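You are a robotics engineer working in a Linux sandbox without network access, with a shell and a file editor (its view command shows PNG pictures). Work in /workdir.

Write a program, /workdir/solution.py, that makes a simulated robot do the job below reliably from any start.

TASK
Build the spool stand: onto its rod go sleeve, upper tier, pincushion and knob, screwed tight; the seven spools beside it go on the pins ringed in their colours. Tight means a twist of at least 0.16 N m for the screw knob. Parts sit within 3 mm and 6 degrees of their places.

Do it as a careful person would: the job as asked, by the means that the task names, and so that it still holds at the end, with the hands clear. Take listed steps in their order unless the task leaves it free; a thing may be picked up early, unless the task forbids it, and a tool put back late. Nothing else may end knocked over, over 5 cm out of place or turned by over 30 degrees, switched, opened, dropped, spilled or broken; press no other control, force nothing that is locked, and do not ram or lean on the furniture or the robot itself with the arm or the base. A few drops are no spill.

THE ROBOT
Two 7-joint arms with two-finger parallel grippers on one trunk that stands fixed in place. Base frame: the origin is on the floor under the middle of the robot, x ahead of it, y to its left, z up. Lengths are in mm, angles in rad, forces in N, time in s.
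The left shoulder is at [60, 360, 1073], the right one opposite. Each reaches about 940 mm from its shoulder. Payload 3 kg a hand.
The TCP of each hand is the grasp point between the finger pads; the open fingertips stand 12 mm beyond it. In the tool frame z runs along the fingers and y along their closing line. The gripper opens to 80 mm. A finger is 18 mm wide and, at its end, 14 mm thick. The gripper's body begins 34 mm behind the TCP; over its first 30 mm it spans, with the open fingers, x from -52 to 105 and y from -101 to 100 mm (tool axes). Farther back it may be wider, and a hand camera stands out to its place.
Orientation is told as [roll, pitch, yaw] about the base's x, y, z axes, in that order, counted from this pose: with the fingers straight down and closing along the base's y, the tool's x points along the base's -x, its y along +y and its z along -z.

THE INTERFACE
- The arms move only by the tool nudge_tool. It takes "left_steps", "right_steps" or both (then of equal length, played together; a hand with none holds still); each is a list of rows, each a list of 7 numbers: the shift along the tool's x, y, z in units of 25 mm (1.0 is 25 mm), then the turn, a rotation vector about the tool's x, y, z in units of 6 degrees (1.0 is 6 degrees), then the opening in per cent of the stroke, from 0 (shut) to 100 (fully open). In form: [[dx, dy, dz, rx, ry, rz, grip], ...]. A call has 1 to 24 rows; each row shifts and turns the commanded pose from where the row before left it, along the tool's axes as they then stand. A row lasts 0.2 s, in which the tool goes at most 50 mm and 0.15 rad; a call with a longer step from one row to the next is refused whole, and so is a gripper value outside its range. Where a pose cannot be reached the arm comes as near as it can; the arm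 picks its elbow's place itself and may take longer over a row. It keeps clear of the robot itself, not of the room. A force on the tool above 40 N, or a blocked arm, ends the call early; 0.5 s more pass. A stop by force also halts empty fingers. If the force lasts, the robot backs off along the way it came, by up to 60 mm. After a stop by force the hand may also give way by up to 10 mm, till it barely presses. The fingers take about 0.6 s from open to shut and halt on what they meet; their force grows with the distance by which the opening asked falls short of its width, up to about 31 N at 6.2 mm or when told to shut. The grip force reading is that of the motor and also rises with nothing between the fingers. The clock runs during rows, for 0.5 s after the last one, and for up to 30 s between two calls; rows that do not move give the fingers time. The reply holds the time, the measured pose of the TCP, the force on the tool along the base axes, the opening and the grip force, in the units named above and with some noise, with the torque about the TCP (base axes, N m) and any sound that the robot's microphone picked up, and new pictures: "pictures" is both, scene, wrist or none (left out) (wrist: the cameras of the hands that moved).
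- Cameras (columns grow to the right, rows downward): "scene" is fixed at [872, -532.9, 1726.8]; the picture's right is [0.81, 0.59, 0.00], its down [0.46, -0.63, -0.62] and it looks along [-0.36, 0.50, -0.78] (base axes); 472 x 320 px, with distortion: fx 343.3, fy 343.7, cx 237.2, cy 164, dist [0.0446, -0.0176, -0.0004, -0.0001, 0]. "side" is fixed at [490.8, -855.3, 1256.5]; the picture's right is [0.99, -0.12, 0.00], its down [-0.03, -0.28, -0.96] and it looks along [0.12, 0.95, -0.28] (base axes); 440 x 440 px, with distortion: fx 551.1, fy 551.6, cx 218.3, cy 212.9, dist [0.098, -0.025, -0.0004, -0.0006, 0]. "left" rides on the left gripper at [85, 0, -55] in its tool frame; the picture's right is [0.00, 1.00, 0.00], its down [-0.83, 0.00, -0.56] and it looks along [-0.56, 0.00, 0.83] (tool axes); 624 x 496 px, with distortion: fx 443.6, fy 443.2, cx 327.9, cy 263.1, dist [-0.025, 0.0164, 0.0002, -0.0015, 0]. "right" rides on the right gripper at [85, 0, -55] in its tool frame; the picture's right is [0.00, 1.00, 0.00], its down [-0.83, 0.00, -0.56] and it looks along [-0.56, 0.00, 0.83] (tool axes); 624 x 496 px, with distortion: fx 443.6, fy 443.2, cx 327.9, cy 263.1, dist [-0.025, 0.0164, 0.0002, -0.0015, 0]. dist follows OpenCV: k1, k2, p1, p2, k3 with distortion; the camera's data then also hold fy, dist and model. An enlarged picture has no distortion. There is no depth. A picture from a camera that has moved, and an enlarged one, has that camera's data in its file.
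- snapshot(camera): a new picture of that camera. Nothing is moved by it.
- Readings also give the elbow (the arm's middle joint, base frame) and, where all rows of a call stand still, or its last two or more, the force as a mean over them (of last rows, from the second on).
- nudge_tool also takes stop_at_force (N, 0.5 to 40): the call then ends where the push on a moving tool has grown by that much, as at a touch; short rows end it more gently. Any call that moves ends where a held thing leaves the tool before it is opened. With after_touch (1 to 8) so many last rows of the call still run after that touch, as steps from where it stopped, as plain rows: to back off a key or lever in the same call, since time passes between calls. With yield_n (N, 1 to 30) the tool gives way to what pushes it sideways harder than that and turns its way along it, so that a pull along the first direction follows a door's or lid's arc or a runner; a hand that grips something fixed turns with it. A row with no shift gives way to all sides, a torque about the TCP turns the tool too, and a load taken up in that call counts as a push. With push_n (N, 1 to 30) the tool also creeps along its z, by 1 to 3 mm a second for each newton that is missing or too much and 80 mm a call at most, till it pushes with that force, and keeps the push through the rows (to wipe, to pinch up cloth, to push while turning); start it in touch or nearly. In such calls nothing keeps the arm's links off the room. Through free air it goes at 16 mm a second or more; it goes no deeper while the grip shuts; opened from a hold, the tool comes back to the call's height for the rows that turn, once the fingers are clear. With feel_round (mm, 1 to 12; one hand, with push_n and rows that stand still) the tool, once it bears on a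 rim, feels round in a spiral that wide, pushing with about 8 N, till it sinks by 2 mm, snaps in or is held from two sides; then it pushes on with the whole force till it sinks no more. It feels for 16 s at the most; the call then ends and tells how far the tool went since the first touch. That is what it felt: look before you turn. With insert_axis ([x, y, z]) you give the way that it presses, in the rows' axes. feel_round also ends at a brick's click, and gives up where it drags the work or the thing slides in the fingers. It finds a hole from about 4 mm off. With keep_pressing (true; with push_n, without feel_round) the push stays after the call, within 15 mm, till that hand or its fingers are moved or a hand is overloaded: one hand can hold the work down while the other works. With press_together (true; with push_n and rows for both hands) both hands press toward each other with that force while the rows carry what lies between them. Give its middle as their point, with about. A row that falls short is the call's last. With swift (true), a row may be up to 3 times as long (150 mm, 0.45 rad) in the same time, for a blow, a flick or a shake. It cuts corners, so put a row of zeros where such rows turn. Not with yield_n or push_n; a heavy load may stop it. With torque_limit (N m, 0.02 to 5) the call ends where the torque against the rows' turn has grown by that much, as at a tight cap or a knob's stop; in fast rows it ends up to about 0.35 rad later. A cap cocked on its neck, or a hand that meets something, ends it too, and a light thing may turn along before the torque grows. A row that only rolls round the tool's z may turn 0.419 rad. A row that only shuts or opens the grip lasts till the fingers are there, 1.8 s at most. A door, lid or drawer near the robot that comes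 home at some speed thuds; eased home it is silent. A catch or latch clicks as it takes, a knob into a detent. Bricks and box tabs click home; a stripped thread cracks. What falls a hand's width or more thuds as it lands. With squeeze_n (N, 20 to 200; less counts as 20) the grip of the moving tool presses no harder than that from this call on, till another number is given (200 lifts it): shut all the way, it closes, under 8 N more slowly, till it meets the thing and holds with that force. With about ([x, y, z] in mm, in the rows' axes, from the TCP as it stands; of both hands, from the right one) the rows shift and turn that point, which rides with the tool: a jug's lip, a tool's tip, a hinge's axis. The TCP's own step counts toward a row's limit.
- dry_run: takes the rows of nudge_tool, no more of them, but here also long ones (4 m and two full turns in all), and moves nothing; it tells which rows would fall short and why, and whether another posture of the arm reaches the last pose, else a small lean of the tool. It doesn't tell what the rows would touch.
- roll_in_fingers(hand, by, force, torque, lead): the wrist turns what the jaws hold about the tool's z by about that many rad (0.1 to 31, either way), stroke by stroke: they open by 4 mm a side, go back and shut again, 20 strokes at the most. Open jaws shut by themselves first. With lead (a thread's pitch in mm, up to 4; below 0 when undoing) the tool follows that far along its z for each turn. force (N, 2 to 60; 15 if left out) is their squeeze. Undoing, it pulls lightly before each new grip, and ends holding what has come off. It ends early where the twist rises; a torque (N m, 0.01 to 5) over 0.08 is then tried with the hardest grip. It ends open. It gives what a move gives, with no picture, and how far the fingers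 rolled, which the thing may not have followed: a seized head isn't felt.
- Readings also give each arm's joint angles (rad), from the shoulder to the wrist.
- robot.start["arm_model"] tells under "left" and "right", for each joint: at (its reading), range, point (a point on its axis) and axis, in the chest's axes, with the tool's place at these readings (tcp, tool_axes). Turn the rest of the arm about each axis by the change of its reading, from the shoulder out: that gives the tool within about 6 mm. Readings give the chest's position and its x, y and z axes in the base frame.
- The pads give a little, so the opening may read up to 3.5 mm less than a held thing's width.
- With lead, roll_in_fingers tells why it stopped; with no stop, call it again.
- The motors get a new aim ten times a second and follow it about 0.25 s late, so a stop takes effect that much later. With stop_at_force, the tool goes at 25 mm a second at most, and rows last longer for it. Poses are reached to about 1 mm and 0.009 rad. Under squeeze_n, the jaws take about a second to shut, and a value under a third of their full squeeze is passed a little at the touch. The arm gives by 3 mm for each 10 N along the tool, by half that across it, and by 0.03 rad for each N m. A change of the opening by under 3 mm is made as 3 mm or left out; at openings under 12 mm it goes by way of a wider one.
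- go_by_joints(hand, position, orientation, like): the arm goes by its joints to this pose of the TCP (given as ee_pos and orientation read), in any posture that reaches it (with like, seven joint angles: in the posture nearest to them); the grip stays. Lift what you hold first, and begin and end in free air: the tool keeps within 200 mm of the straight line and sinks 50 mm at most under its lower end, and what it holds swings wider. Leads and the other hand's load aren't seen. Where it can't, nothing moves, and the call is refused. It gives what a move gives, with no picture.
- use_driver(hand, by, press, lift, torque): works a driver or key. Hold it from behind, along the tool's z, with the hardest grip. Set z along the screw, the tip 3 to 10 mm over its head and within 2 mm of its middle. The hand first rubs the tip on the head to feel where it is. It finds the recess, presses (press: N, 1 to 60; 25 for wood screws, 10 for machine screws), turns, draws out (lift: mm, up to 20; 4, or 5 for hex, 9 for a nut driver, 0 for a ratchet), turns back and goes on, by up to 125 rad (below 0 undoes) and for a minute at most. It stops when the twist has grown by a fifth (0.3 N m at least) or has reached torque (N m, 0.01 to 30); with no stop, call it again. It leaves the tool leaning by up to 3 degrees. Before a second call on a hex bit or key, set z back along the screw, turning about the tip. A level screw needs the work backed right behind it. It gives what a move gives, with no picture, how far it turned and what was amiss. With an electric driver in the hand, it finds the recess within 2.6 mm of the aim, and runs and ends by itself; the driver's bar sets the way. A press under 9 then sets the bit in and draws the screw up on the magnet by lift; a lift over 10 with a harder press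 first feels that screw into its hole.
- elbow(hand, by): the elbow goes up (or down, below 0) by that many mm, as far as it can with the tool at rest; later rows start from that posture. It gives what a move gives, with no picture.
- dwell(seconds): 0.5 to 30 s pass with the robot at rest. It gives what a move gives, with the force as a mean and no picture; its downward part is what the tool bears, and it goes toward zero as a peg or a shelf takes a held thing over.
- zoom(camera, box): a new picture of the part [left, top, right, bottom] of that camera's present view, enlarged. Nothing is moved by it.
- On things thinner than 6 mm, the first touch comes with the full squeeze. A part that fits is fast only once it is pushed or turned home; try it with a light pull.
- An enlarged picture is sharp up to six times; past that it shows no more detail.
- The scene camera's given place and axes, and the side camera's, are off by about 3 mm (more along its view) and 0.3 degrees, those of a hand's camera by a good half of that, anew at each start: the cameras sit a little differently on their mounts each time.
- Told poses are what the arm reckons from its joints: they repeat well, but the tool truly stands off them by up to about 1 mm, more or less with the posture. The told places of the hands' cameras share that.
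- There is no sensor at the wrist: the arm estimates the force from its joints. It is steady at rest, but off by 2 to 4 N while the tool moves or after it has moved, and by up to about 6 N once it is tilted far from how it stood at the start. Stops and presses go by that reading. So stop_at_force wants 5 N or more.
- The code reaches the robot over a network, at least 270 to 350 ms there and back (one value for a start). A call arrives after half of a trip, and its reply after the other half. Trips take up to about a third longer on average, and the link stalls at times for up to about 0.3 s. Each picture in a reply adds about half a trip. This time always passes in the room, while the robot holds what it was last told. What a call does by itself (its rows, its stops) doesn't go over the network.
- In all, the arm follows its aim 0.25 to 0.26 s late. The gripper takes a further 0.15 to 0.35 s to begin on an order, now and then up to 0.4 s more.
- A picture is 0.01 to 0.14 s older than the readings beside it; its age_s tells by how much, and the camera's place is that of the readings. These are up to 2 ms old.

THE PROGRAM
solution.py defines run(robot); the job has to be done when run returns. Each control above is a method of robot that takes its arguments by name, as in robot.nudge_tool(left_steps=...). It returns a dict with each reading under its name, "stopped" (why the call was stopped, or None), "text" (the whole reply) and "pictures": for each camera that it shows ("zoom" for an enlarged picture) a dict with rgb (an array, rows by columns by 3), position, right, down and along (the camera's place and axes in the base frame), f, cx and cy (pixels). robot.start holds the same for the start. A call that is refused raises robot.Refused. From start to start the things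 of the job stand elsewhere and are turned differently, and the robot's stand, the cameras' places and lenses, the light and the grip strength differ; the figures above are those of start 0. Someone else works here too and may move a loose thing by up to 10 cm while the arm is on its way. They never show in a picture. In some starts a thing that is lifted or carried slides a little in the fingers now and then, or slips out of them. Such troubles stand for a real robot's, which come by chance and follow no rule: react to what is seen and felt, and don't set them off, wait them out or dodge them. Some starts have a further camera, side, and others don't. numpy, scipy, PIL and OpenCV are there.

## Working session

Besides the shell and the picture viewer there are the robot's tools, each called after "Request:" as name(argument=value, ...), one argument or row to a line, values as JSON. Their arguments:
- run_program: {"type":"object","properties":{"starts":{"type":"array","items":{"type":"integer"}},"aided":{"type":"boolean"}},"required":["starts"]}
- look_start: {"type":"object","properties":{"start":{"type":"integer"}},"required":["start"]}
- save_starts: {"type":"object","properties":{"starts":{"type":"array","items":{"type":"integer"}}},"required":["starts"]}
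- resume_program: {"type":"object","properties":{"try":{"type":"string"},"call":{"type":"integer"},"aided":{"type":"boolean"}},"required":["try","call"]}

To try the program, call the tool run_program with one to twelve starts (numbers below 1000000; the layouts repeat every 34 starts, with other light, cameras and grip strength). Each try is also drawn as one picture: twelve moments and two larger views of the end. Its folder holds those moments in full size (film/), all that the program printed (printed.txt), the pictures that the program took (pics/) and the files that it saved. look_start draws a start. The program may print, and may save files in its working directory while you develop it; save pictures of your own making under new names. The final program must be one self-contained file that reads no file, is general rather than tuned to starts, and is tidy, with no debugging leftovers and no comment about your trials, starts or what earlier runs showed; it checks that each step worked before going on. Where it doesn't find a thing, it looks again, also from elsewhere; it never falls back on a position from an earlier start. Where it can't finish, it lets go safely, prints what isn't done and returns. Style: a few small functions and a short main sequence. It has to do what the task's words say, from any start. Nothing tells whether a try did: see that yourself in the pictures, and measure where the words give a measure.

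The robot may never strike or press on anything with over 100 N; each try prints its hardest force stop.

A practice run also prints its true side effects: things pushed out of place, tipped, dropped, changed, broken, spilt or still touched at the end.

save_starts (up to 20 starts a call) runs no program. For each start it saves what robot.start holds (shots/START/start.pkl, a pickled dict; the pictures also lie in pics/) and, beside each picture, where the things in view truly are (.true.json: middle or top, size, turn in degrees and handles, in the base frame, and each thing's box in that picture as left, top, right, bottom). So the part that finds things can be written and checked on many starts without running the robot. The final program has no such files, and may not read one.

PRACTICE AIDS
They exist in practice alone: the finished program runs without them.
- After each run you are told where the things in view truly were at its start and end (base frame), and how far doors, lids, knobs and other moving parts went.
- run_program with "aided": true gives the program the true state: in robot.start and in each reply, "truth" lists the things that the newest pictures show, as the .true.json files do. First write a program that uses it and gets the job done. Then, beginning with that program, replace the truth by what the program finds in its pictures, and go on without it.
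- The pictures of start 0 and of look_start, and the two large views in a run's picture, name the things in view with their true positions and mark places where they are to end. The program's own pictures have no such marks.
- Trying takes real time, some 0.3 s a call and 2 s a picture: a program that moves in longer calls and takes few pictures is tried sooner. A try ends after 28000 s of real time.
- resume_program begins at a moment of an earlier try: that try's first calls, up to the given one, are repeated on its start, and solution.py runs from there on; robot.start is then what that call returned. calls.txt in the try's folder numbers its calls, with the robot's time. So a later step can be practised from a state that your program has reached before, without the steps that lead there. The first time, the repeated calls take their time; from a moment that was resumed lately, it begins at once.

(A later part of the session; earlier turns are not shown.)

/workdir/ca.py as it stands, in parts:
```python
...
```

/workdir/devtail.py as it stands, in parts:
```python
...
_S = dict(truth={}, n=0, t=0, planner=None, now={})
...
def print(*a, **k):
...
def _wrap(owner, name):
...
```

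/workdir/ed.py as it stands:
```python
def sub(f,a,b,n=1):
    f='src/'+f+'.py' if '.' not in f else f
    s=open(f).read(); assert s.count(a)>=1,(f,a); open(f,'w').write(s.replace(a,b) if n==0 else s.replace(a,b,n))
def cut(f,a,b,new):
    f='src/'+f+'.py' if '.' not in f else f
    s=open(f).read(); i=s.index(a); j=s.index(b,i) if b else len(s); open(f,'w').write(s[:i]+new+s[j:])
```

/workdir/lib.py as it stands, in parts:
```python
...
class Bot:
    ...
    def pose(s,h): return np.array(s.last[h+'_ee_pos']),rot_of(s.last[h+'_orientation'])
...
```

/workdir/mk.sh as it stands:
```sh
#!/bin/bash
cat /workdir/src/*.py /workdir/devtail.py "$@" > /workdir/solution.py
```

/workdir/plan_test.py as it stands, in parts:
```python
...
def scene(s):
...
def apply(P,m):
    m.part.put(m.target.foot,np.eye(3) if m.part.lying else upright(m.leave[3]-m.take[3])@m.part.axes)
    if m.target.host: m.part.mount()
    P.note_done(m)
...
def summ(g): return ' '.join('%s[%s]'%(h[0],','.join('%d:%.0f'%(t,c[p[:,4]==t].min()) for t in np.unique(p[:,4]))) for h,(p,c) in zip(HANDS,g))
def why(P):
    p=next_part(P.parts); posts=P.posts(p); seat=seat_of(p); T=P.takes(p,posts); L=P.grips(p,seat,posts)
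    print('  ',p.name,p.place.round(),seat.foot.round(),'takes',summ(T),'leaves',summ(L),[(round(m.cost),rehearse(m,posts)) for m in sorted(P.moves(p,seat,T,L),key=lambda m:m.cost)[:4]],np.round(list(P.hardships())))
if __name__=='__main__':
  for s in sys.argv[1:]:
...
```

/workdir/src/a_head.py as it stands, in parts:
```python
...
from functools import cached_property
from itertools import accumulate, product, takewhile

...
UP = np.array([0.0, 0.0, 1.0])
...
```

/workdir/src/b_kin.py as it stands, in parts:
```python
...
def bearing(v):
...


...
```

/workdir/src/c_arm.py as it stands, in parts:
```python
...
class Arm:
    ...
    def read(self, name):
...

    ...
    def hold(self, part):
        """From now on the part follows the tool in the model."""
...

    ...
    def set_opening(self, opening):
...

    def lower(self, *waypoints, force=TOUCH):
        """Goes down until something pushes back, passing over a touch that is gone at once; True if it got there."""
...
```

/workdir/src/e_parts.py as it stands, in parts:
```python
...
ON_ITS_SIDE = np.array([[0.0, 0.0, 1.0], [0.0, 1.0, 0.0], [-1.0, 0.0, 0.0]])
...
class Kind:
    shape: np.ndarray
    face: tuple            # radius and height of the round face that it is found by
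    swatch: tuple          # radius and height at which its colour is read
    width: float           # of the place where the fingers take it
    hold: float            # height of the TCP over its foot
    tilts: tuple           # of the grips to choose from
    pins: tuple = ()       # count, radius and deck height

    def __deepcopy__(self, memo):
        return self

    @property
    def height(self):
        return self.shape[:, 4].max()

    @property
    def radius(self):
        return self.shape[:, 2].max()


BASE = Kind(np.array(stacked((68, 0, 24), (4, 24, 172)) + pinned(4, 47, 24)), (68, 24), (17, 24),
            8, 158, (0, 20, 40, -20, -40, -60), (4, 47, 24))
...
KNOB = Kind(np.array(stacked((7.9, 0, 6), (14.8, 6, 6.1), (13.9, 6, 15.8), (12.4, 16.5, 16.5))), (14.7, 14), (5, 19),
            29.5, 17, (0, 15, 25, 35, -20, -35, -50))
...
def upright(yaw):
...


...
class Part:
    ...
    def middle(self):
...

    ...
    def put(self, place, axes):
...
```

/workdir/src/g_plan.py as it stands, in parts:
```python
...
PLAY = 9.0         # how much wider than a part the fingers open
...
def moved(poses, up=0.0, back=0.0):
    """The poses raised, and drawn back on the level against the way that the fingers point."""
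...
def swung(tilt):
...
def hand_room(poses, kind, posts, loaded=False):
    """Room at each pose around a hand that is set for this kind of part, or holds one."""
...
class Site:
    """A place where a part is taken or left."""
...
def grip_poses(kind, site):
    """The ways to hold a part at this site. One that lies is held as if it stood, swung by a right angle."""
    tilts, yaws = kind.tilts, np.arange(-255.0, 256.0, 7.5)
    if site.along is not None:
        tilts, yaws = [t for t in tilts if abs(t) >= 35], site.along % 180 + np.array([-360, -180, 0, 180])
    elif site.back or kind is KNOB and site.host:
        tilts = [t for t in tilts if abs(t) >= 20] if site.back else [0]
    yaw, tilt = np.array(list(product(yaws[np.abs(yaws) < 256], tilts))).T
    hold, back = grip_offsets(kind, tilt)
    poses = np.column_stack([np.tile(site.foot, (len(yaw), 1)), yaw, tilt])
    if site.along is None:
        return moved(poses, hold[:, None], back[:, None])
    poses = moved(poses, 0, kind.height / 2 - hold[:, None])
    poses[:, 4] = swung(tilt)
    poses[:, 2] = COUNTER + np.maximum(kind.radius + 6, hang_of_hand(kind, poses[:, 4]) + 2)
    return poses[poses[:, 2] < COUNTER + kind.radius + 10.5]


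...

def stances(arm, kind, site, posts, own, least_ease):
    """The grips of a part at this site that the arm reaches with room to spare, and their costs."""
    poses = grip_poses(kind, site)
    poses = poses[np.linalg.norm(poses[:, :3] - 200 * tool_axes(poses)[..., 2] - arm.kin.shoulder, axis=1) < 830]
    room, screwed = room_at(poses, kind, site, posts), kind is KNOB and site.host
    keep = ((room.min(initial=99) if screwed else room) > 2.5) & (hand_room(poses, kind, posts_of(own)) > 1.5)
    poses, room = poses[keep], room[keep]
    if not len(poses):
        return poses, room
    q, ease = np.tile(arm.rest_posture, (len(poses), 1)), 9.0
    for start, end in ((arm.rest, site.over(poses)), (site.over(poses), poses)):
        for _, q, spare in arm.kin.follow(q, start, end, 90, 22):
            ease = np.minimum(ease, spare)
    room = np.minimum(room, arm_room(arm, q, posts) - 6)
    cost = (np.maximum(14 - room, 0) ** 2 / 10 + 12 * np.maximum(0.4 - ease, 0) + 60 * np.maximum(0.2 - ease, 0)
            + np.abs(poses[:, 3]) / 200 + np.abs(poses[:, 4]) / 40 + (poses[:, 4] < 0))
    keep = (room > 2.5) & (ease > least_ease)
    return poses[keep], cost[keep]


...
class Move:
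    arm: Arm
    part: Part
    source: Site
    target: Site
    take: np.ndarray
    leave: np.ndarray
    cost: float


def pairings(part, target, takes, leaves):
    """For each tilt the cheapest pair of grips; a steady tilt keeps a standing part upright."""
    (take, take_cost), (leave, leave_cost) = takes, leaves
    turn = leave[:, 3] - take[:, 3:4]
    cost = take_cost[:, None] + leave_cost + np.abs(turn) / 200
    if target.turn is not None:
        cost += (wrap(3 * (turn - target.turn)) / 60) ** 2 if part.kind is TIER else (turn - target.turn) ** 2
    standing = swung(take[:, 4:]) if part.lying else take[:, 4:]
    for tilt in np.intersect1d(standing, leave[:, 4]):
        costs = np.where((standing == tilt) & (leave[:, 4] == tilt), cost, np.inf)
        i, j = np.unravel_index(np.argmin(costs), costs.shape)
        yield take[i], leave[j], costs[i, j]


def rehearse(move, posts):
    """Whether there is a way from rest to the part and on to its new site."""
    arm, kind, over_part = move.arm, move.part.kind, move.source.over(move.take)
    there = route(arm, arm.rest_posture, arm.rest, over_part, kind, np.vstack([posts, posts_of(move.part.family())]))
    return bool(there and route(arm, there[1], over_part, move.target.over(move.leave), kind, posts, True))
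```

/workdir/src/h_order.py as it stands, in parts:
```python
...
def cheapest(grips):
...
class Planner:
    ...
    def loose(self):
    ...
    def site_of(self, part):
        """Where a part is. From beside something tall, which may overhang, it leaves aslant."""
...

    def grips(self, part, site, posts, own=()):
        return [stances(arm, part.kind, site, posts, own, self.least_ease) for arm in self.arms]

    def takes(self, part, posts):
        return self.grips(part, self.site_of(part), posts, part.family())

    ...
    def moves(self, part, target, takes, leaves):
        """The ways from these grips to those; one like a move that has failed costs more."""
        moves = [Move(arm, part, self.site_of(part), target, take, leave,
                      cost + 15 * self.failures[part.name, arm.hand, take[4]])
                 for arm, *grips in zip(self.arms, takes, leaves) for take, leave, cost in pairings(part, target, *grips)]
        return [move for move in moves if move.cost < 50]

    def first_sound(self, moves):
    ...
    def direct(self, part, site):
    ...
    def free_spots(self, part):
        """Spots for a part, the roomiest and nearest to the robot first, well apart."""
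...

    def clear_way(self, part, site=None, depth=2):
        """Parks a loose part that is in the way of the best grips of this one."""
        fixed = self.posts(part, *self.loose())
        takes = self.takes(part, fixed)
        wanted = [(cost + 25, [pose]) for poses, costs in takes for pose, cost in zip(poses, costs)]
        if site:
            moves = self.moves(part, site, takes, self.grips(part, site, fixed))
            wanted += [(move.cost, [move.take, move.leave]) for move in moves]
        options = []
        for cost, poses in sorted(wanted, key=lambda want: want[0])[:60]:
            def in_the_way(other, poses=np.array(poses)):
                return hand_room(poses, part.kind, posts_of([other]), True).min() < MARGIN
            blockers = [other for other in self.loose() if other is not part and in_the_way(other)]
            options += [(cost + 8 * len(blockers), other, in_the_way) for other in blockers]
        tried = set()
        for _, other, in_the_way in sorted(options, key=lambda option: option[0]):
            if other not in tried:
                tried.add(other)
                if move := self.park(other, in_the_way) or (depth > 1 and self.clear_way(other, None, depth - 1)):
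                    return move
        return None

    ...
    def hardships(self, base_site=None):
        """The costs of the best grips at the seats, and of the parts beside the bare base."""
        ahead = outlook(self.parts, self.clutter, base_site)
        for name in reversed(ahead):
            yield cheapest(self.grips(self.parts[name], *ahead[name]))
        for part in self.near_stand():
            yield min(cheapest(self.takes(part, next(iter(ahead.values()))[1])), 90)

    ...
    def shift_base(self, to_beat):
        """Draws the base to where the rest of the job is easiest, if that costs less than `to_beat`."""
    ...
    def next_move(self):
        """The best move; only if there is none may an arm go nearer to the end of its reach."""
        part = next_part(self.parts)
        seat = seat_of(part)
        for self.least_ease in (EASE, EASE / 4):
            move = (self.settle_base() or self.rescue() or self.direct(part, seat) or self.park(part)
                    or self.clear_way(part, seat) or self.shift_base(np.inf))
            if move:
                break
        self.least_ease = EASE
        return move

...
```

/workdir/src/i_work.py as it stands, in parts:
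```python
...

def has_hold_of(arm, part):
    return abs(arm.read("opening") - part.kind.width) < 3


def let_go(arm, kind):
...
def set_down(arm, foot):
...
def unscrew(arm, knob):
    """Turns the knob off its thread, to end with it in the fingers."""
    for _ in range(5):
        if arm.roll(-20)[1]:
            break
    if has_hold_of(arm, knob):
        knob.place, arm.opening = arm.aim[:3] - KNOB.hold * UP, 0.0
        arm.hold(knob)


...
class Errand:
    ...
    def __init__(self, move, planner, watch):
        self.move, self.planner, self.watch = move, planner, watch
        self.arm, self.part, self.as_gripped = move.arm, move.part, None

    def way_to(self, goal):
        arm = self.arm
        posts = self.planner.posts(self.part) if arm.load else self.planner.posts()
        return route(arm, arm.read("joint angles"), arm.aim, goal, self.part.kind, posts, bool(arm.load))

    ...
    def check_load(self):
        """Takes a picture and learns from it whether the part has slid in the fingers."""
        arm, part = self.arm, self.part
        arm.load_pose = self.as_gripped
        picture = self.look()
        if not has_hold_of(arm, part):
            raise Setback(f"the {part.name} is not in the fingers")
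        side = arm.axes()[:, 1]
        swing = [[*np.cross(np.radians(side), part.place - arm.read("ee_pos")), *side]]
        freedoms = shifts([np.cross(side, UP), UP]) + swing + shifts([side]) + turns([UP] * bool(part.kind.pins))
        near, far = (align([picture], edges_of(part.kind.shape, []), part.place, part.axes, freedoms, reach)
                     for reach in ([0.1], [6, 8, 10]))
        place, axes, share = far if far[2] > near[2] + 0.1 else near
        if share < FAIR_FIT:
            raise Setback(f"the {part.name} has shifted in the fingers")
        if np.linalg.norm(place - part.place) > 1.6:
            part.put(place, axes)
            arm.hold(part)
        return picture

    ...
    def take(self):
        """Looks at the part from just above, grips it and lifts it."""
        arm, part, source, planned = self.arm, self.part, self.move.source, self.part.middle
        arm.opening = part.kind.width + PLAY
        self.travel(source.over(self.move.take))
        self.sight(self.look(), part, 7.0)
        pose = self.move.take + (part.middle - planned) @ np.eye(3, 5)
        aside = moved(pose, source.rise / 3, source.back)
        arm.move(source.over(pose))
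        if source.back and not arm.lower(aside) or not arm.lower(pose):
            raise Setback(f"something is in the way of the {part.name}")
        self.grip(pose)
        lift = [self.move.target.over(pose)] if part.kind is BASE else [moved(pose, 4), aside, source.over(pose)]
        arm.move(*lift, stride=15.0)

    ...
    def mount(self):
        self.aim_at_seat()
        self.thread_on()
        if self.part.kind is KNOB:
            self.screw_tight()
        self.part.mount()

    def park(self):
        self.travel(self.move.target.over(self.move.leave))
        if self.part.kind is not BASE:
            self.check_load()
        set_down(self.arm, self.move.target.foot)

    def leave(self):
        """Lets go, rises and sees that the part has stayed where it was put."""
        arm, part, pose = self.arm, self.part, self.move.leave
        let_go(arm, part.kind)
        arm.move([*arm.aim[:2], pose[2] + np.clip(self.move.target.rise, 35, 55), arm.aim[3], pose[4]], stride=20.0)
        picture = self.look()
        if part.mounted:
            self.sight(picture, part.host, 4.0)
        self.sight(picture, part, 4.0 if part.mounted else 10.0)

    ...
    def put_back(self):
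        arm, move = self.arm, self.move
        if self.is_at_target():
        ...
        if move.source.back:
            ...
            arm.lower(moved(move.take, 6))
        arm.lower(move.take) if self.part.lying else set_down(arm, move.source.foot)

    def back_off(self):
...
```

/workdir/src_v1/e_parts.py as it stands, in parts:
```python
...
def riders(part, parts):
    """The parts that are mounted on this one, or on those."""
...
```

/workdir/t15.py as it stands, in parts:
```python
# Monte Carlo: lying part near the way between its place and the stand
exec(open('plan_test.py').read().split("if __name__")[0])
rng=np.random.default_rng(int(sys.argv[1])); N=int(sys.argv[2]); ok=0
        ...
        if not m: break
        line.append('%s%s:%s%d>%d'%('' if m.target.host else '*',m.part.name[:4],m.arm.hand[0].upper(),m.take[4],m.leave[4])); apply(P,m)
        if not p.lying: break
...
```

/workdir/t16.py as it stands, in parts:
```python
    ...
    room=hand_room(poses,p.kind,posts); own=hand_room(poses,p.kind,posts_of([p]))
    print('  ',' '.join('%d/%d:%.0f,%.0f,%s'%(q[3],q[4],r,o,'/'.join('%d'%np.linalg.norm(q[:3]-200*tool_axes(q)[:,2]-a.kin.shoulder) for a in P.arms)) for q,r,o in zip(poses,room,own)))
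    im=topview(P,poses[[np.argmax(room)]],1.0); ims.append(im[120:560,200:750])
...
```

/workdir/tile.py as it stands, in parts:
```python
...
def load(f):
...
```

```bash
cd /workdir && export OMP_NUM_THREADS=1 && cp -r src src_v2 && python - <<'E'
from ed import *
import re
sub('e_parts','''    pins: tuple = ()       # count, radius and deck height
''','''    pins: tuple = ()       # count, radius and deck height
    endwise: bool = False  # whether it lies and is held by its two ends
''')
sub('a_head','accumulate, product,','accumulate, islice, product,')
sub('g_plan','''        tilts, yaws = [t for t in tilts if abs(t) >= 35], site.along % 180 + np.array([-360, -180, 0, 180])
''','''        tilts = [t for t in tilts if abs(t) >= 35 or kind.endwise]
        yaws = (site.along + 90 * kind.endwise) % 180 + np.array([-360, -180, 0, 180])
''')
sub('g_plan','''    poses = moved(poses, 0, kind.height / 2 - hold[:, None])
    poses[:, 4] = swung(tilt)
''','''    if not kind.endwise:
        poses = moved(poses, 0, kind.height / 2 - hold[:, None])
        poses[:, 4] = swung(tilt)
''')
sub('g_plan','''    part: Part
    source: Site''','''    part: Part
    kind: Kind
    source: Site''')
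sub('g_plan','swung(take[:, 4:]) if part.lying else','swung(take[:, 4:]) if part.lying and target.along is None else')
sub('g_plan','move.arm, move.part.kind, move.source','move.arm, move.kind, move.source')
s=open('src/h_order.py').read()
s=s.replace('def grips(self, part, site, posts, own=()):','def grips(self, kind, site, posts, own=()):').replace('stances(arm, part.kind, site','stances(arm, kind, site')
s=s.replace('self.grips(part, ','self.grips(part.kind, ').replace('self.grips(self.parts[name], ','self.grips(self.parts[name].kind, ')
s=s.replace('Move(arm, part, self.site_of','Move(arm, part, part.kind, self.site_of')
open('src/h_order.py','w').write(s)
sub('h_order','''    def clear_way(self''','''    def fetch(self, part):
        """Carries a lying part by its ends into the open, to lie there pointing at the robot."""
        ends = replace(part.kind, width=part.kind.height, tilts=(0, 15, 30, 42, -15, -30), endwise=True)
        posts, moves = self.posts(part), []
        takes = self.grips(ends, self.site_of(part), posts)
        for spot in islice(self.free_spots(part), 8):
            site = Site(spot + ends.radius * UP, along=bearing(spot))
            onward = cheapest(self.grips(part.kind, site, posts))
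            moves += [replace(move, kind=ends, cost=move.cost + onward)
                      for move in self.moves(part, site, takes, self.grips(ends, site, posts)) if onward < 20]
        return self.first_sound(moves)

    def clear_way(self''')
sub('h_order','''self.direct(part, seat) or self.park(part)
                    or self.clear_way(part, seat) or self.shift_base(np.inf))''','''self.direct(part, seat) or self.park(part)
                    or part.lying and self.fetch(part) or self.clear_way(part, seat) or self.shift_base(np.inf))''')
s=open('src/i_work.py').read()
s=s.replace('''def has_hold_of(arm, part):
    return abs(arm.read("opening") - part.kind.width) < 3''','''def has_hold_of(arm, kind):
    return abs(arm.read("opening") - kind.width) < 3''')
s=s.replace('has_hold_of(arm, knob)','has_hold_of(arm, KNOB)').replace('has_hold_of(arm, part)','has_hold_of(arm, self.kind)')
s=s.replace('self.arm, self.part, self.as_gripped = move.arm, move.part, None','self.arm, self.part, self.kind, self.as_gripped = move.arm, move.part, move.kind, None')
s=s.replace('goal, self.part.kind, posts','goal, self.kind, posts').replace('arm.opening = part.kind.width + PLAY','arm.opening = self.kind.width + PLAY').replace('let_go(arm, part.kind)','let_go(arm, self.kind)')
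s=s.replace('if self.part.kind is KNOB','if self.kind is KNOB').replace('if self.part.kind is not BASE','if self.kind is not BASE')
open('src/i_work.py','w').write(s)
sub('i_work','''        side = arm.axes()[:, 1]
        axes = upright(pose[3] + 180 * (pose[4] > 0)) @ ON_ITS_SIDE if part.lying else part.axes
''','''        side, axes = arm.axes()[:, 1], part.axes
        if part.lying and not self.kind.endwise:
            axes = upright(pose[3] + 180 * (pose[4] > 0)) @ ON_ITS_SIDE
''')
sub('i_work','''    def park(self):''','''    def put_down(self, site, pose):
        if site.along is None:
            set_down(self.arm, site.foot)
        else:
            self.arm.lower(pose)

    def park(self):''')
sub('i_work','        set_down(self.arm, self.move.target.foot)\n','        self.put_down(self.move.target, self.move.leave)\n')
sub('i_work','        arm.lower(move.take) if self.part.lying else set_down(arm, move.source.foot)\n','        self.put_down(move.source, move.take)\n')
sub('plan_test.py','''    m.part.put(m.target.foot,np.eye(3) if''','''    if m.kind.endwise:
        ax=upright(m.target.along)@ON_ITS_SIDE; m.part.put(m.target.foot-ax[:,2]*m.kind.height/2,ax); return
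    m.part.put(m.target.foot,np.eye(3) if''')
sub('plan_test.py','L=P.grips(p,seat,posts)','L=P.grips(p.kind,seat,posts)')
sub('t15.py',"'' if m.target.host else '*'","'' if m.target.host else '=' if m.kind.endwise else '*'")
E
L=red_spool,blue_spool,white_spool,yellow_spool,green_spool,orange_spool,purple_spool,sleeve
rm -f v/mc_*; (timeout 550 python t15.py 11 45 $L > o1.txt 2>&1 &) ; timeout 550 python t15.py 12 45 $L > o2.txt 2>&1; sleep 3; cat o1.txt o2.txt | grep -c OK;  cat o1.txt o2.txt | grep -E 'FAIL|=|Error|line'
```

```text
49
15 green spool [709. -44.] along 33 FAIL 6s *base:R0>0
5 blue spool [794.   0.] along 110 OK 3s =blue:L15>15 blue:R20>-70
17 blue spool [776.  39.] along 82 OK 2s =blue:L15>15 blue:L20>-70
29 white spool [837. 162.] along 58 OK 15s *base:L0>0 =whit:L30>30 whit:L30>-60
19 white spool [743. 166.] along 44 OK 2s =whit:L0>0 whit:L20>-70
20 white spool [766. 134.] along 169 OK 2s =whit:L0>0 whit:R40>-50
11 orange spool [662.  47.] along 36 FAIL 1s 
12 blue spool [717. 154.] along 106 OK 3s =blue:L0>0 blue:R20>-70
9 red spool [657. -14.] along 144 OK 2s =red :R-15>-15 red :R25>-65
0 purple spool [799. 174.] along 79 FAIL 10s *knob:L-20>-20 slee:R-70>-70 blue:L10>10 red :R10>10 yell:L10>10 whit:R40>40 tier:L45>45 gree:L0>0
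2 purple spool [712.  12.] along 98 OK 1s =purp:L-15>-15 purp:R20>-70
32 purple spool [719. 185.] along 5 OK 1s =purp:L15>15 purp:L-50>40
31 blue spool [693.   1.] along 49 OK 2s =blue:R0>0 blue:R20>-70
```

```bash
cd /workdir && export OMP_NUM_THREADS=1; ls v/mc_*; cat > t29.py <<'E'
exec(open('plan_test.py').read().split("if __name__")[0])
for f in sys.argv[1:]:
    s,parts,cl=pickle.load(open(f,'rb')); P=scene(s); P.clutter=cl
    for n,p,a,m in parts:
        q=P.parts[n]; q.place,q.axes=p,a
        if m: q.host.riders.append(q)
    p=next(q for q in P.parts.values() if q.lying); site=P.site_of(p); posts=P.posts(p)
    ends = replace(p.kind, width=p.kind.height, tilts=(0, 15, 30, 42, -15, -30), endwise=True)
    poses=grip_poses(ends,site); poses=poses[(poses[:,3]>=-180)&(poses[:,3]<180)]
    print(f,s,p.name,p.middle.round(),'base',P.parts['base'].place.round(),summ(P.takes(p,posts)),'ends',summ(P.grips(ends,site,posts)))
    print('  ',' '.join('%d/%d:%.0f,%.0f'%(q[3],q[4],r,r2) for q,r,r2 in zip(poses,hand_room(poses,ends,posts),hand_room(poses,ends,P.posts(*P.loose())))))
    print('  ',[(q.name[:4],(q.place-p.middle)[:2].round()) for q in P.loose() if q is not p and np.linalg.norm(q.place-p.middle)<130])
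E
python t29.py v/mc_*
```

```text
v/mc_11_1.pkl
v/mc_12_18.pkl
v/mc_12_2.pkl
v/mc_11_1.pkl 15 green spool [709. -44. 926.] base [ 606. -118.  910.] l[] r[] ends l[] r[]
   -57/0:-30,-30 -57/15:-30,-30 -57/30:-29,-29 -57/-15:-32,-32 -57/-30:-32,-32 122/0:-30,-30 122/15:-32,-32 122/30:-32,-32 122/-15:-30,-30 122/-30:-29,-29
   [('pinc', array([ 78., -44.]))]
v/mc_12_18.pkl 0 purple spool [799. 174. 926.] base [690.  30. 910.] l[-45:13] r[] ends l[-30:15,-15:12,0:5,15:1,30:13] r[]
   -11/0:7,7 -11/15:11,11 -11/30:3,3 -11/-15:2,2 -11/-30:-2,-2 168/0:4,4 168/15:2,2 168/30:-2,-2 168/-15:4,4 168/-30:3,3
   []
v/mc_12_2.pkl 11 orange spool [662.  47. 926.] base [672. -46. 910.] l[] r[] ends l[] r[]
   -53/0:-16,-16 -53/15:-6,-6 -53/30:-1,-1 -53/-15:-24,-24 -53/-30:-28,-28 126/0:-16,-16 126/15:-23,-23 126/30:-24,-24 126/-15:-15,-15 126/-30:-6,-6
   []
```

```bash
cd /workdir && export OMP_NUM_THREADS=1 && sed -i 's/tilts=(0, 15, 30, 42, -15, -30)/tilts=(0, 15, 30, -15, -30, -45, -55)/' src/h_order.py t29.py && python t29.py v/mc_12_2.pkl && cat > devdrop.py <<'E'

_K = {11: [672.0, -46.0], 17: [667.0, -54.0], 13: [712.0, -193.0], 7: [663.0, 26.0]}
def _layout():
    c = _S.setdefault('c0', _S['truth']['base']['centre'][:2])
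    return next((s for s, k in _K.items() if np.allclose(c, k, atol=1.5)), None)
_DROP = {11: ['sleeve', 'white spool'], 13: ['blue spool', 'sleeve'], 17: ['sleeve', 'green spool'], 7: ['red spool', 'orange spool']}
@_wrap(Errand, 'take')
def _(old, s):
    old(s); todo = _DROP.get(_layout(), [])
    if s.part.name in todo:
        todo.remove(s.part.name); a = s.arm; p = a.aim.copy(); print('Setback dev drop', s.part.name); _S['fetch'] = s.part.name
        a.move(p + [0, 0, 0, 0, -35 * np.sign(p[4] + 1)]); a.set_opening(60); a.move(p)
@_wrap(Planner, 'settle_base')
def _(old, s):
    p = s.parts.get(_S.pop('fetch', None))
    if p and p.lying and (m := s.fetch(p)): print('Setback dev fetch', p.name); return m
    return old(s)
E
./mk.sh devdrop.py
```

```text
v/mc_12_2.pkl 11 orange spool [662.  47. 926.] base [672. -46. 910.] l[] r[] ends l[] r[]
   -53/0:-16,-16 -53/15:-6,-6 -53/30:-1,-1 -53/-15:-24,-24 -53/-30:-28,-28 -53/-45:-36,-36 -53/-55:-44,-44 126/0:-16,-16 126/15:-23,-23 126/30:-24,-24 126/-15:-15,-15 126/-30:-6,-6 126/-45:-2,-2 126/-55:-2,-2
   []
```

Request:
run_program(
  starts=[11,13,17,7],
  aided=true,
)

```text
start 11: the program ran to its end; ended at 1380 s after 517 calls; force stops 0; side effects: none; picture: runs/022_start11/film.png
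truly, at the start (base frame, mm): spool stand base middle [672.0, -46.0, 996.0], turned 114.0 degrees; brass sleeve middle [828.0, -27.0, 937.0], turned -75.0 degrees; upper tier middle [777.0, -231.0, 940.0], turned -12.0 degrees; pincushion middle [669.0, -346.0, 921.0], turned -23.0 degrees; red cotton spool middle [685.0, 249.0, 932.0], turned -36.0 degrees; blue cotton spool middle [764.0, 145.0, 932.0], turned 177.0 degrees; yellow cotton spool middle [615.0, 215.0, 932.0], turned 96.0 degrees; white cotton spool middle [851.0, 165.0, 932.0], turned -53.0 degrees; green cotton spool middle [790.0, 329.0, 932.0], turned -54.0 degrees; orange cotton spool middle [653.0, 133.0, 932.0], turned 180.0 degrees; purple cotton spool middle [773.0, 214.0, 932.0], turned 155.0 degrees; screw knob middle [622.0, -183.0, 919.0], turned -174.0 degrees; tester contact middle [910.0, -216.0, 943.0], slid to -0.0 (shut 0.0, open 22.0); thread reel middle [920.0, -330.0, 936.0], turned -90.0 degrees
truly, at the end (base frame, mm): spool stand base middle [672.0, -47.0, 996.0], turned 114.0 degrees; brass sleeve middle [672.0, -46.0, 961.0], turned 23.0 degrees; upper tier middle [672.0, -46.0, 1018.0], turned -34.0 degrees; pincushion middle [672.0, -47.0, 1059.0], turned -22.0 degrees; red cotton spool middle [629.0, -30.0, 956.0], turned -36.0 degrees; blue cotton spool middle [656.0, -90.0, 956.0], turned -175.0 degrees; yellow cotton spool middle [716.0, -63.0, 956.0], turned 180.0 degrees; white cotton spool middle [689.0, -2.0, 956.0], turned -59.0 degrees; green cotton spool middle [693.0, -14.0, 1018.0], turned -9.0 degrees; orange cotton spool middle [634.0, -44.0, 1018.0], turned -179.0 degrees; purple cotton spool middle [688.0, -80.0, 1018.0], turned -163.0 degrees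; screw knob middle [672.0, -47.0, 1080.0], turned 164.0 degrees
truly, parts that move: tester contact slides from 0 (shut) to 22 (open) mm: -0 at the start, -0 to -0 on the way, -0 at the end; bobbin winder crank turns from 0 (shut) to 360 (open) degrees: 0 at the start, 0 to 0 on the way, 0 at the end; vacuum pump knob slides from 0 (shut) to 42 (open) mm: -0 at the start, -0 to -0 on the way, -0 at the end; vacuum treat jar lid turns from 0 (shut) to 100 (open) degrees: -0 at the start, -0 to -0 on the way, -0 at the end; vacuum release button slides from 0 (shut) to 3 (open) mm: -0 at the start, -0 to -0 on the way, -0 at the end; winder bobbin cup turns from 0 (shut) to 360 (open) degrees: 0 at the start, 0 to 0 on the way, 0 at the end; thread drawer slides from 0 (shut) to 361 (open) mm: -0 at the start, -0 to -0 on the way, -0 at the end; button drawer slides from 0 (shut) to 361 (open) mm: 0 at the start, 0 to 0 on the way, 0 at the end
Setback dev drop sleeve
Setback: the sleeve is not in the fingers
Setback dev fetch sleeve
Setback: the sleeve is not where it was
Setback dev drop white spool
Setback: stopped in row 1 (left hand): the held thing left the tool; the commanded pose is now the measured on
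The stand is built and its knob is tight.
END calls 517 time 1379.4 cpu 115

start 13: the program ran to its end; ended at 1282 s after 475 calls; force stops 0; side effects: none; picture: runs/022_start13/film.png
truly, at the start (base frame, mm): spool stand base middle [712.0, -193.0, 996.0], turned 83.0 degrees; brass sleeve middle [653.0, -345.0, 937.0], turned -83.0 degrees; upper tier middle [703.0, -458.0, 940.0], turned 42.0 degrees; pincushion middle [572.0, -193.0, 921.0], turned 111.0 degrees; red cotton spool middle [569.0, 14.0, 932.0], turned 154.0 degrees; blue cotton spool middle [727.0, -83.0, 932.0], turned -179.0 degrees; yellow cotton spool middle [577.0, 153.0, 932.0], turned -144.0 degrees; white cotton spool middle [767.0, 38.0, 932.0], turned 81.0 degrees; green cotton spool middle [686.0, 154.0, 932.0], turned -64.0 degrees; orange cotton spool middle [668.0, -44.0, 932.0], turned -165.0 degrees; purple cotton spool middle [695.0, 24.0, 932.0], turned -83.0 degrees; screw knob middle [574.0, -264.0, 919.0], turned 40.0 degrees; bobbin winder crank middle [825.0, 180.0, 961.0], turned to 0.0 degrees (shut 0.0, open 360.0); winder bobbin cup middle [895.0, 145.0, 958.0], turned to 0.0 degrees (shut 0.0, open 360.0); vacuum pump knob middle [920.0, -70.0, 1103.0], slid to -0.0 (shut 0.0, open 42.0)
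truly, at the end (base frame, mm): spool stand base middle [711.0, -192.0, 996.0], turned 82.0 degrees; brass sleeve middle [711.0, -192.0, 961.0], turned -124.0 degrees; upper tier middle [711.0, -192.0, 1018.0], turned 68.0 degrees; pincushion middle [711.0, -192.0, 1059.0], turned 109.0 degrees; red cotton spool middle [683.0, -155.0, 956.0], turned 129.0 degrees; blue cotton spool middle [674.0, -221.0, 956.0], turned 150.0 degrees; yellow cotton spool middle [739.0, -230.0, 956.0], turned -95.0 degrees; white cotton spool middle [749.0, -164.0, 956.0], turned -10.0 degrees; green cotton spool middle [676.0, -179.0, 1018.0], turned -65.0 degrees; orange cotton spool middle [717.0, -230.0, 1018.0], turned 151.0 degrees; purple cotton spool middle [741.0, -169.0, 1018.0], turned -49.0 degrees; screw knob middle [711.0, -192.0, 1080.0], turned 39.0 degrees
truly, parts that move: bobbin winder crank turns from 0 (shut) to 360 (open) degrees: 0 at the start, 0 to 0 on the way, 0 at the end; winder bobbin cup turns from 0 (shut) to 360 (open) degrees: 0 at the start, 0 to 0 on the way, 0 at the end; vacuum pump knob slides from 0 (shut) to 42 (open) mm: -0 at the start, -0 to -0 on the way, -0 at the end; vacuum treat jar lid turns from 0 (shut) to 100 (open) degrees: -0 at the start, -0 to -0 on the way, -0 at the end; vacuum release button slides from 0 (shut) to 3 (open) mm: -0 at the start, -0 to -0 on the way, -0 at the end; tester contact slides from 0 (shut) to 22 (open) mm: -0 at the start, -0 to -0 on the way, -0 at the end; thread drawer slides from 0 (shut) to 361 (open) mm: 0 at the start, 0 to 0 on the way, 0 at the end
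Setback dev drop sleeve
Setback: the sleeve is not in the fingers
Setback dev fetch sleeve
Setback dev drop blue spool
Setback: the blue spool is not in the fingers
The stand is built and its knob is tight.
END calls 475 time 1281.1 cpu 127

start 17: the program ran to its end; ended at 799 s after 344 calls; force stops 0; side effects: none; picture: runs/022_start17/film.png
truly, at the start (base frame, mm): spool stand base middle [667.0, -54.0, 996.0], turned -83.0 degrees; brass sleeve middle [791.0, -367.0, 937.0], turned -62.0 degrees; upper tier middle [734.0, -210.0, 940.0], turned -87.0 degrees; pincushion middle [673.0, -430.0, 921.0], turned 75.0 degrees; red cotton spool middle [601.0, 116.0, 932.0], turned 148.0 degrees; blue cotton spool middle [783.0, 17.0, 932.0], turned 142.0 degrees; yellow cotton spool middle [553.0, 240.0, 932.0], turned -140.0 degrees; white cotton spool middle [781.0, 137.0, 932.0], turned -175.0 degrees; green cotton spool middle [724.0, 252.0, 932.0], turned 162.0 degrees; orange cotton spool middle [551.0, 27.0, 932.0], turned -62.0 degrees; purple cotton spool middle [673.0, 148.0, 932.0], turned -178.0 degrees; screw knob middle [595.0, -200.0, 919.0], turned 113.0 degrees; bobbin winder crank middle [825.0, 280.0, 961.0], turned to 0.0 degrees (shut 0.0, open 360.0); vacuum pump knob middle [920.0, 30.0, 1103.0], slid to -0.0 (shut 0.0, open 42.0); vacuum treat jar lid middle [918.0, 30.0, 1035.0], turned to -0.0 degrees (shut 0.0, open 100.0)
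truly, at the end (base frame, mm): spool stand base middle [667.0, -53.0, 996.0], turned -83.0 degrees; brass sleeve middle [667.0, -54.0, 961.0], turned 114.0 degrees; upper tier middle [667.0, -53.0, 1018.0], turned -145.0 degrees; pincushion middle [673.0, -430.0, 921.0], turned 75.0 degrees; red cotton spool middle [703.0, -82.0, 956.0], turned -119.0 degrees; blue cotton spool middle [696.0, -17.0, 956.0], turned 65.0 degrees; yellow cotton spool middle [630.0, -25.0, 956.0], turned -170.0 degrees; white cotton spool middle [638.0, -91.0, 956.0], turned -172.0 degrees; green cotton spool middle [715.0, 244.0, 932.0], turned 163.0 degrees; orange cotton spool middle [551.0, 27.0, 932.0], turned -62.0 degrees; purple cotton spool middle [673.0, 148.0, 932.0], turned -178.0 degrees; screw knob middle [595.0, -200.0, 919.0], turned 113.0 degrees
truly, parts that move: bobbin winder crank turns from 0 (shut) to 360 (open) degrees: 0 at the start, 0 to 0 on the way, 0 at the end; vacuum pump knob slides from 0 (shut) to 42 (open) mm: -0 at the start, -0 to -0 on the way, -0 at the end; vacuum treat jar lid turns from 0 (shut) to 100 (open) degrees: -0 at the start, -0 to -0 on the way, -0 at the end; winder bobbin cup turns from 0 (shut) to 360 (open) degrees: 0 at the start, 0 to 0 on the way, 0 at the end; vacuum release button slides from 0 (shut) to 3 (open) mm: -0 at the start, -0 to -0 on the way, -0 at the end; tester contact slides from 0 (shut) to 22 (open) mm: -0 at the start, -0 to -0 on the way, -0 at the end; stud press lever turns from 0 (shut) to 42 (open) degrees: -0 at the start, -0 to -0 on the way, -0 at the end; thread drawer slides from 0 (shut) to 361 (open) mm: 0 at the start, 0 to 0 on the way, 0 at the end
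Setback dev drop sleeve
Setback: the sleeve is not in the fingers
Setback dev fetch sleeve
Setback: stopped in row 7 (right hand): the held thing left the tool; the commanded pose is now the measured o
Setback dev drop green spool
^^^^^^
  File "solution.py", line 1856, in call
    r = getattr(s._r, name)(**k); _S['n'] += 1; _S['t'] = r.get('time_s', _S['t']); _S['reply'] = r
           ~~~~~~~~~~~~^^
Refused: row 1 steps farther than a row can; nothing moved

END calls 343 time 797.5 cpu 82

start 7: the program ran to its end; ended at 1427 s after 547 calls; force stops 0; side effects: none; picture: runs/022_start7/film.png
truly, at the start (base frame, mm): spool stand base middle [663.0, 26.0, 996.0], turned -160.0 degrees; brass sleeve middle [768.0, -256.0, 937.0], turned -161.0 degrees; upper tier middle [715.0, -135.0, 940.0], turned -90.0 degrees; pincushion middle [598.0, -142.0, 921.0], turned 179.0 degrees; red cotton spool middle [566.0, 148.0, 932.0], turned 173.0 degrees; blue cotton spool middle [672.0, 152.0, 932.0], turned -92.0 degrees; yellow cotton spool middle [606.0, 343.0, 932.0], turned -85.0 degrees; white cotton spool middle [743.0, 183.0, 932.0], turned 153.0 degrees; green cotton spool middle [576.0, 395.0, 932.0], turned 89.0 degrees; orange cotton spool middle [591.0, 235.0, 932.0], turned -15.0 degrees; purple cotton spool middle [678.0, 230.0, 932.0], turned 7.0 degrees; screw knob middle [645.0, -251.0, 919.0], turned -160.0 degrees; bobbin winder crank middle [825.0, 380.0, 961.0], turned to 0.0 degrees (shut 0.0, open 360.0); tester contact middle [860.0, -166.0, 943.0], slid to -0.0 (shut 0.0, open 22.0); cell tester middle [880.0, -130.0, 926.0], turned -90.0 degrees; thread reel middle [870.0, -280.0, 936.0], turned -90.0 degrees
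truly, at the end (base frame, mm): spool stand base middle [663.0, 26.0, 996.0], turned -162.0 degrees; brass sleeve middle [664.0, 26.0, 961.0], turned -115.0 degrees; upper tier middle [664.0, 26.0, 1018.0], turned -154.0 degrees; pincushion middle [664.0, 26.0, 1059.0], turned 179.0 degrees; red cotton spool middle [642.0, -16.0, 956.0], turned -39.0 degrees; blue cotton spool middle [705.0, 5.0, 956.0], turned -26.0 degrees; yellow cotton spool middle [685.0, 68.0, 956.0], turned -87.0 degrees; white cotton spool middle [622.0, 47.0, 956.0], turned 142.0 degrees; green cotton spool middle [681.0, -8.0, 1018.0], turned 58.0 degrees; orange cotton spool middle [685.0, 57.0, 1018.0], turned -15.0 degrees; purple cotton spool middle [627.0, 28.0, 1018.0], turned 5.0 degrees; screw knob middle [663.0, 26.0, 1080.0], turned 141.0 degrees
truly, parts that move: bobbin winder crank turns from 0 (shut) to 360 (open) degrees: 0 at the start, 0 to 0 on the way, 0 at the end; tester contact slides from 0 (shut) to 22 (open) mm: -0 at the start, -0 to -0 on the way, -0 at the end; vacuum pump knob slides from 0 (shut) to 42 (open) mm: -0 at the start, -0 to -0 on the way, -0 at the end; vacuum treat jar lid turns from 0 (shut) to 100 (open) degrees: -0 at the start, -0 to -0 on the way, -0 at the end; winder bobbin cup turns from 0 (shut) to 360 (open) degrees: 0 at the start, 0 to 0 on the way, 0 at the end; vacuum release button slides from 0 (shut) to 3 (open) mm: -0 at the start, -0 to -0 on the way, -0 at the end; thread drawer slides from 0 (shut) to 361 (open) mm: 0 at the start, 0 to 0 on the way, 0 at the end
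Setback: stopped in row 4 (left hand): the held thing left the tool; the commanded pose is now the measured on
Setback dev drop red spool
Setback: the red spool is not in the fingers
Setback dev fetch red spool
Setback dev drop orange spool
Setback: the orange spool is not in the fingers
Setback dev fetch orange spool
The stand is built and its knob is tight.
END calls 547 time 1425.9 cpu 140
```

```bash
cd /workdir; tail -32 runs/022_start17/log.txt | cut -c1-190; python ca.py 022_start17 336 344 q | cut -c1-220
```

```text
  321   740s sight base         at [664.5 -53.6 910. ] d [-1.4 -0.1  0. ] tilt 0.0 share 0.34 err [-2.5 -0.6  0. ] truetilt 0
  321   740s sight tier         at [664.4 -53.5 988. ] d [-0.   0.1  0. ] tilt 0.0 share 0.33 err [-2.6 -0.5 -0. ] truetilt 0
  321 way to [ 252. -360. 1265.    0.    0.] NONE
MOVE call 325 green spool seat right take [720. 250. 948.  38.  45.] leave [ 681.  -94. 1034.   90.   45.] cost 4
  325 way to [ 720.  250. 1018.   38.   45.] level 1265
  330   771s sight green spool  at [722.1 249.6 910. ] d [-2.8 -3.6  0. ] tilt 0.0 share 0.56 err [-1.9 -2.4  0.5] truetilt 0
Setback dev drop green spool
  338   785s load  green spool  at [731.3 257.7 984.2] d [ 0.3 -0.3  0.1] tilt 20.2 share 0.56 err [10.1  9.  73.3] truetilt 0
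  340 way to [ 252. -360. 1265.    0.    0.] level 1265
  340 way to [ 252. -360. 1265.    0.    0.] level 1265
  343 way to [ 252. -360. 1265.    0.    0.] NONE
n back_off
    self.go_home()
    ~~~~~~~~~~~~^^
  File "solution.py", line 1710, in go_home
    self.arm.move(*self.arm.trail[::-1], self.arm.rest)
    ~~~~~~~~~~~~~^^^^^^^^^^^^^^^^^^^^^^^^^^^^^^^^^^^^^^
  File "solution.py", line 274, in move
    stopped = self.nudge(self.rows_to(leg), **options)
  File "solution.py", line 228, in nudge
    self.reply = self.robot.nudge_tool(**{f"{self.hand}_steps": steps}, **options)
                 ~~~~~~~~~~~~~~~~~~~~~^^^^^^^^^^^^^^^^^^^^^^^^^^^^^^^^^^^^^^^^^^^^
  File "solution.py", line 1856, in call
    r = getattr(s._r, name)(**k); _S['n'] += 1; _S['t'] = r.get('time_s', _S['t']); _S['reply'] = r
           ~~~~~~~~~~~~^^
Refused: row 1 steps farther than a row can; nothing moved

END calls 343 time 797.5 cpu 82
336 nudge r 1 [0 0 0 0 0 0]  [716.8, 246.3, 1018.9] yaw 38 F [-0.6, 0.0, 0.7] T -0.16 op 60.0 [ 0.63  1.24  0.47  0.44 -0.54  0.99  0.21] 
337 nudge r 5 [  0   0   0   0 -35   0]  [716.4, 246.8, 1019.2] yaw 38 F [-1.7, -2.3, 0.7] T -0.14 op 60.0 [ 0.77  1.   -0.22  1.06 -1.   -0.09  1.17] 
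338 nudge r 1 [0 0 0 0 0 0]  [716.7, 246.5, 1019.3] yaw 38 F [-1.7, -2.2, 1.0] T -0.16 op 60.0 [ 0.77  1.   -0.22  1.06 -1.   -0.09  1.16] 
339 nudge r 2 [0 0 0 0 0 0]  [716.7, 246.5, 1019.3] yaw 38 F [-1.7, -2.2, 1.0] T -0.15 op 60.0 [ 0.77  1.   -0.22  1.06 -1.   -0.09  1.16] 
340 nudge r 1 [0 0 0 0 0 0]  [716.7, 246.5, 1019.3] yaw 38 F [-1.8, -2.2, 1.0] T -0.16 op 40.3 [ 0.77  1.   -0.22  1.06 -1.   -0.09  1.16] 
341 nudge r 24 [ 303 -282 -483   14   37   28]  [314.7, -245.2, 1052.6] yaw 7 F [-0.9, -0.6, 1.0] T -0.05 op 40.3 [ 0.71 -0.72 -0.14  2.73  2.86 -0.57 -2.54] 
342 nudge r 2 [0 0 0 0 0 0]  [314.8, -245.1, 1052.9] yaw 7 F [-1.0, -0.8, 0.7] T -0.1 op 40.3 [ 0.71 -0.71 -0.14  2.73  2.86 -0.57 -2.54] 
343 nudge r 1 [0 0 0 0 0 0]  [314.8, -245.1, 1053.0] yaw 7 F [-1.0, -0.8, 0.7] T -0.11 op 40.3 [ 0.71 -0.71 -0.14  2.73  2.86 -0.57 -2.54] 
```

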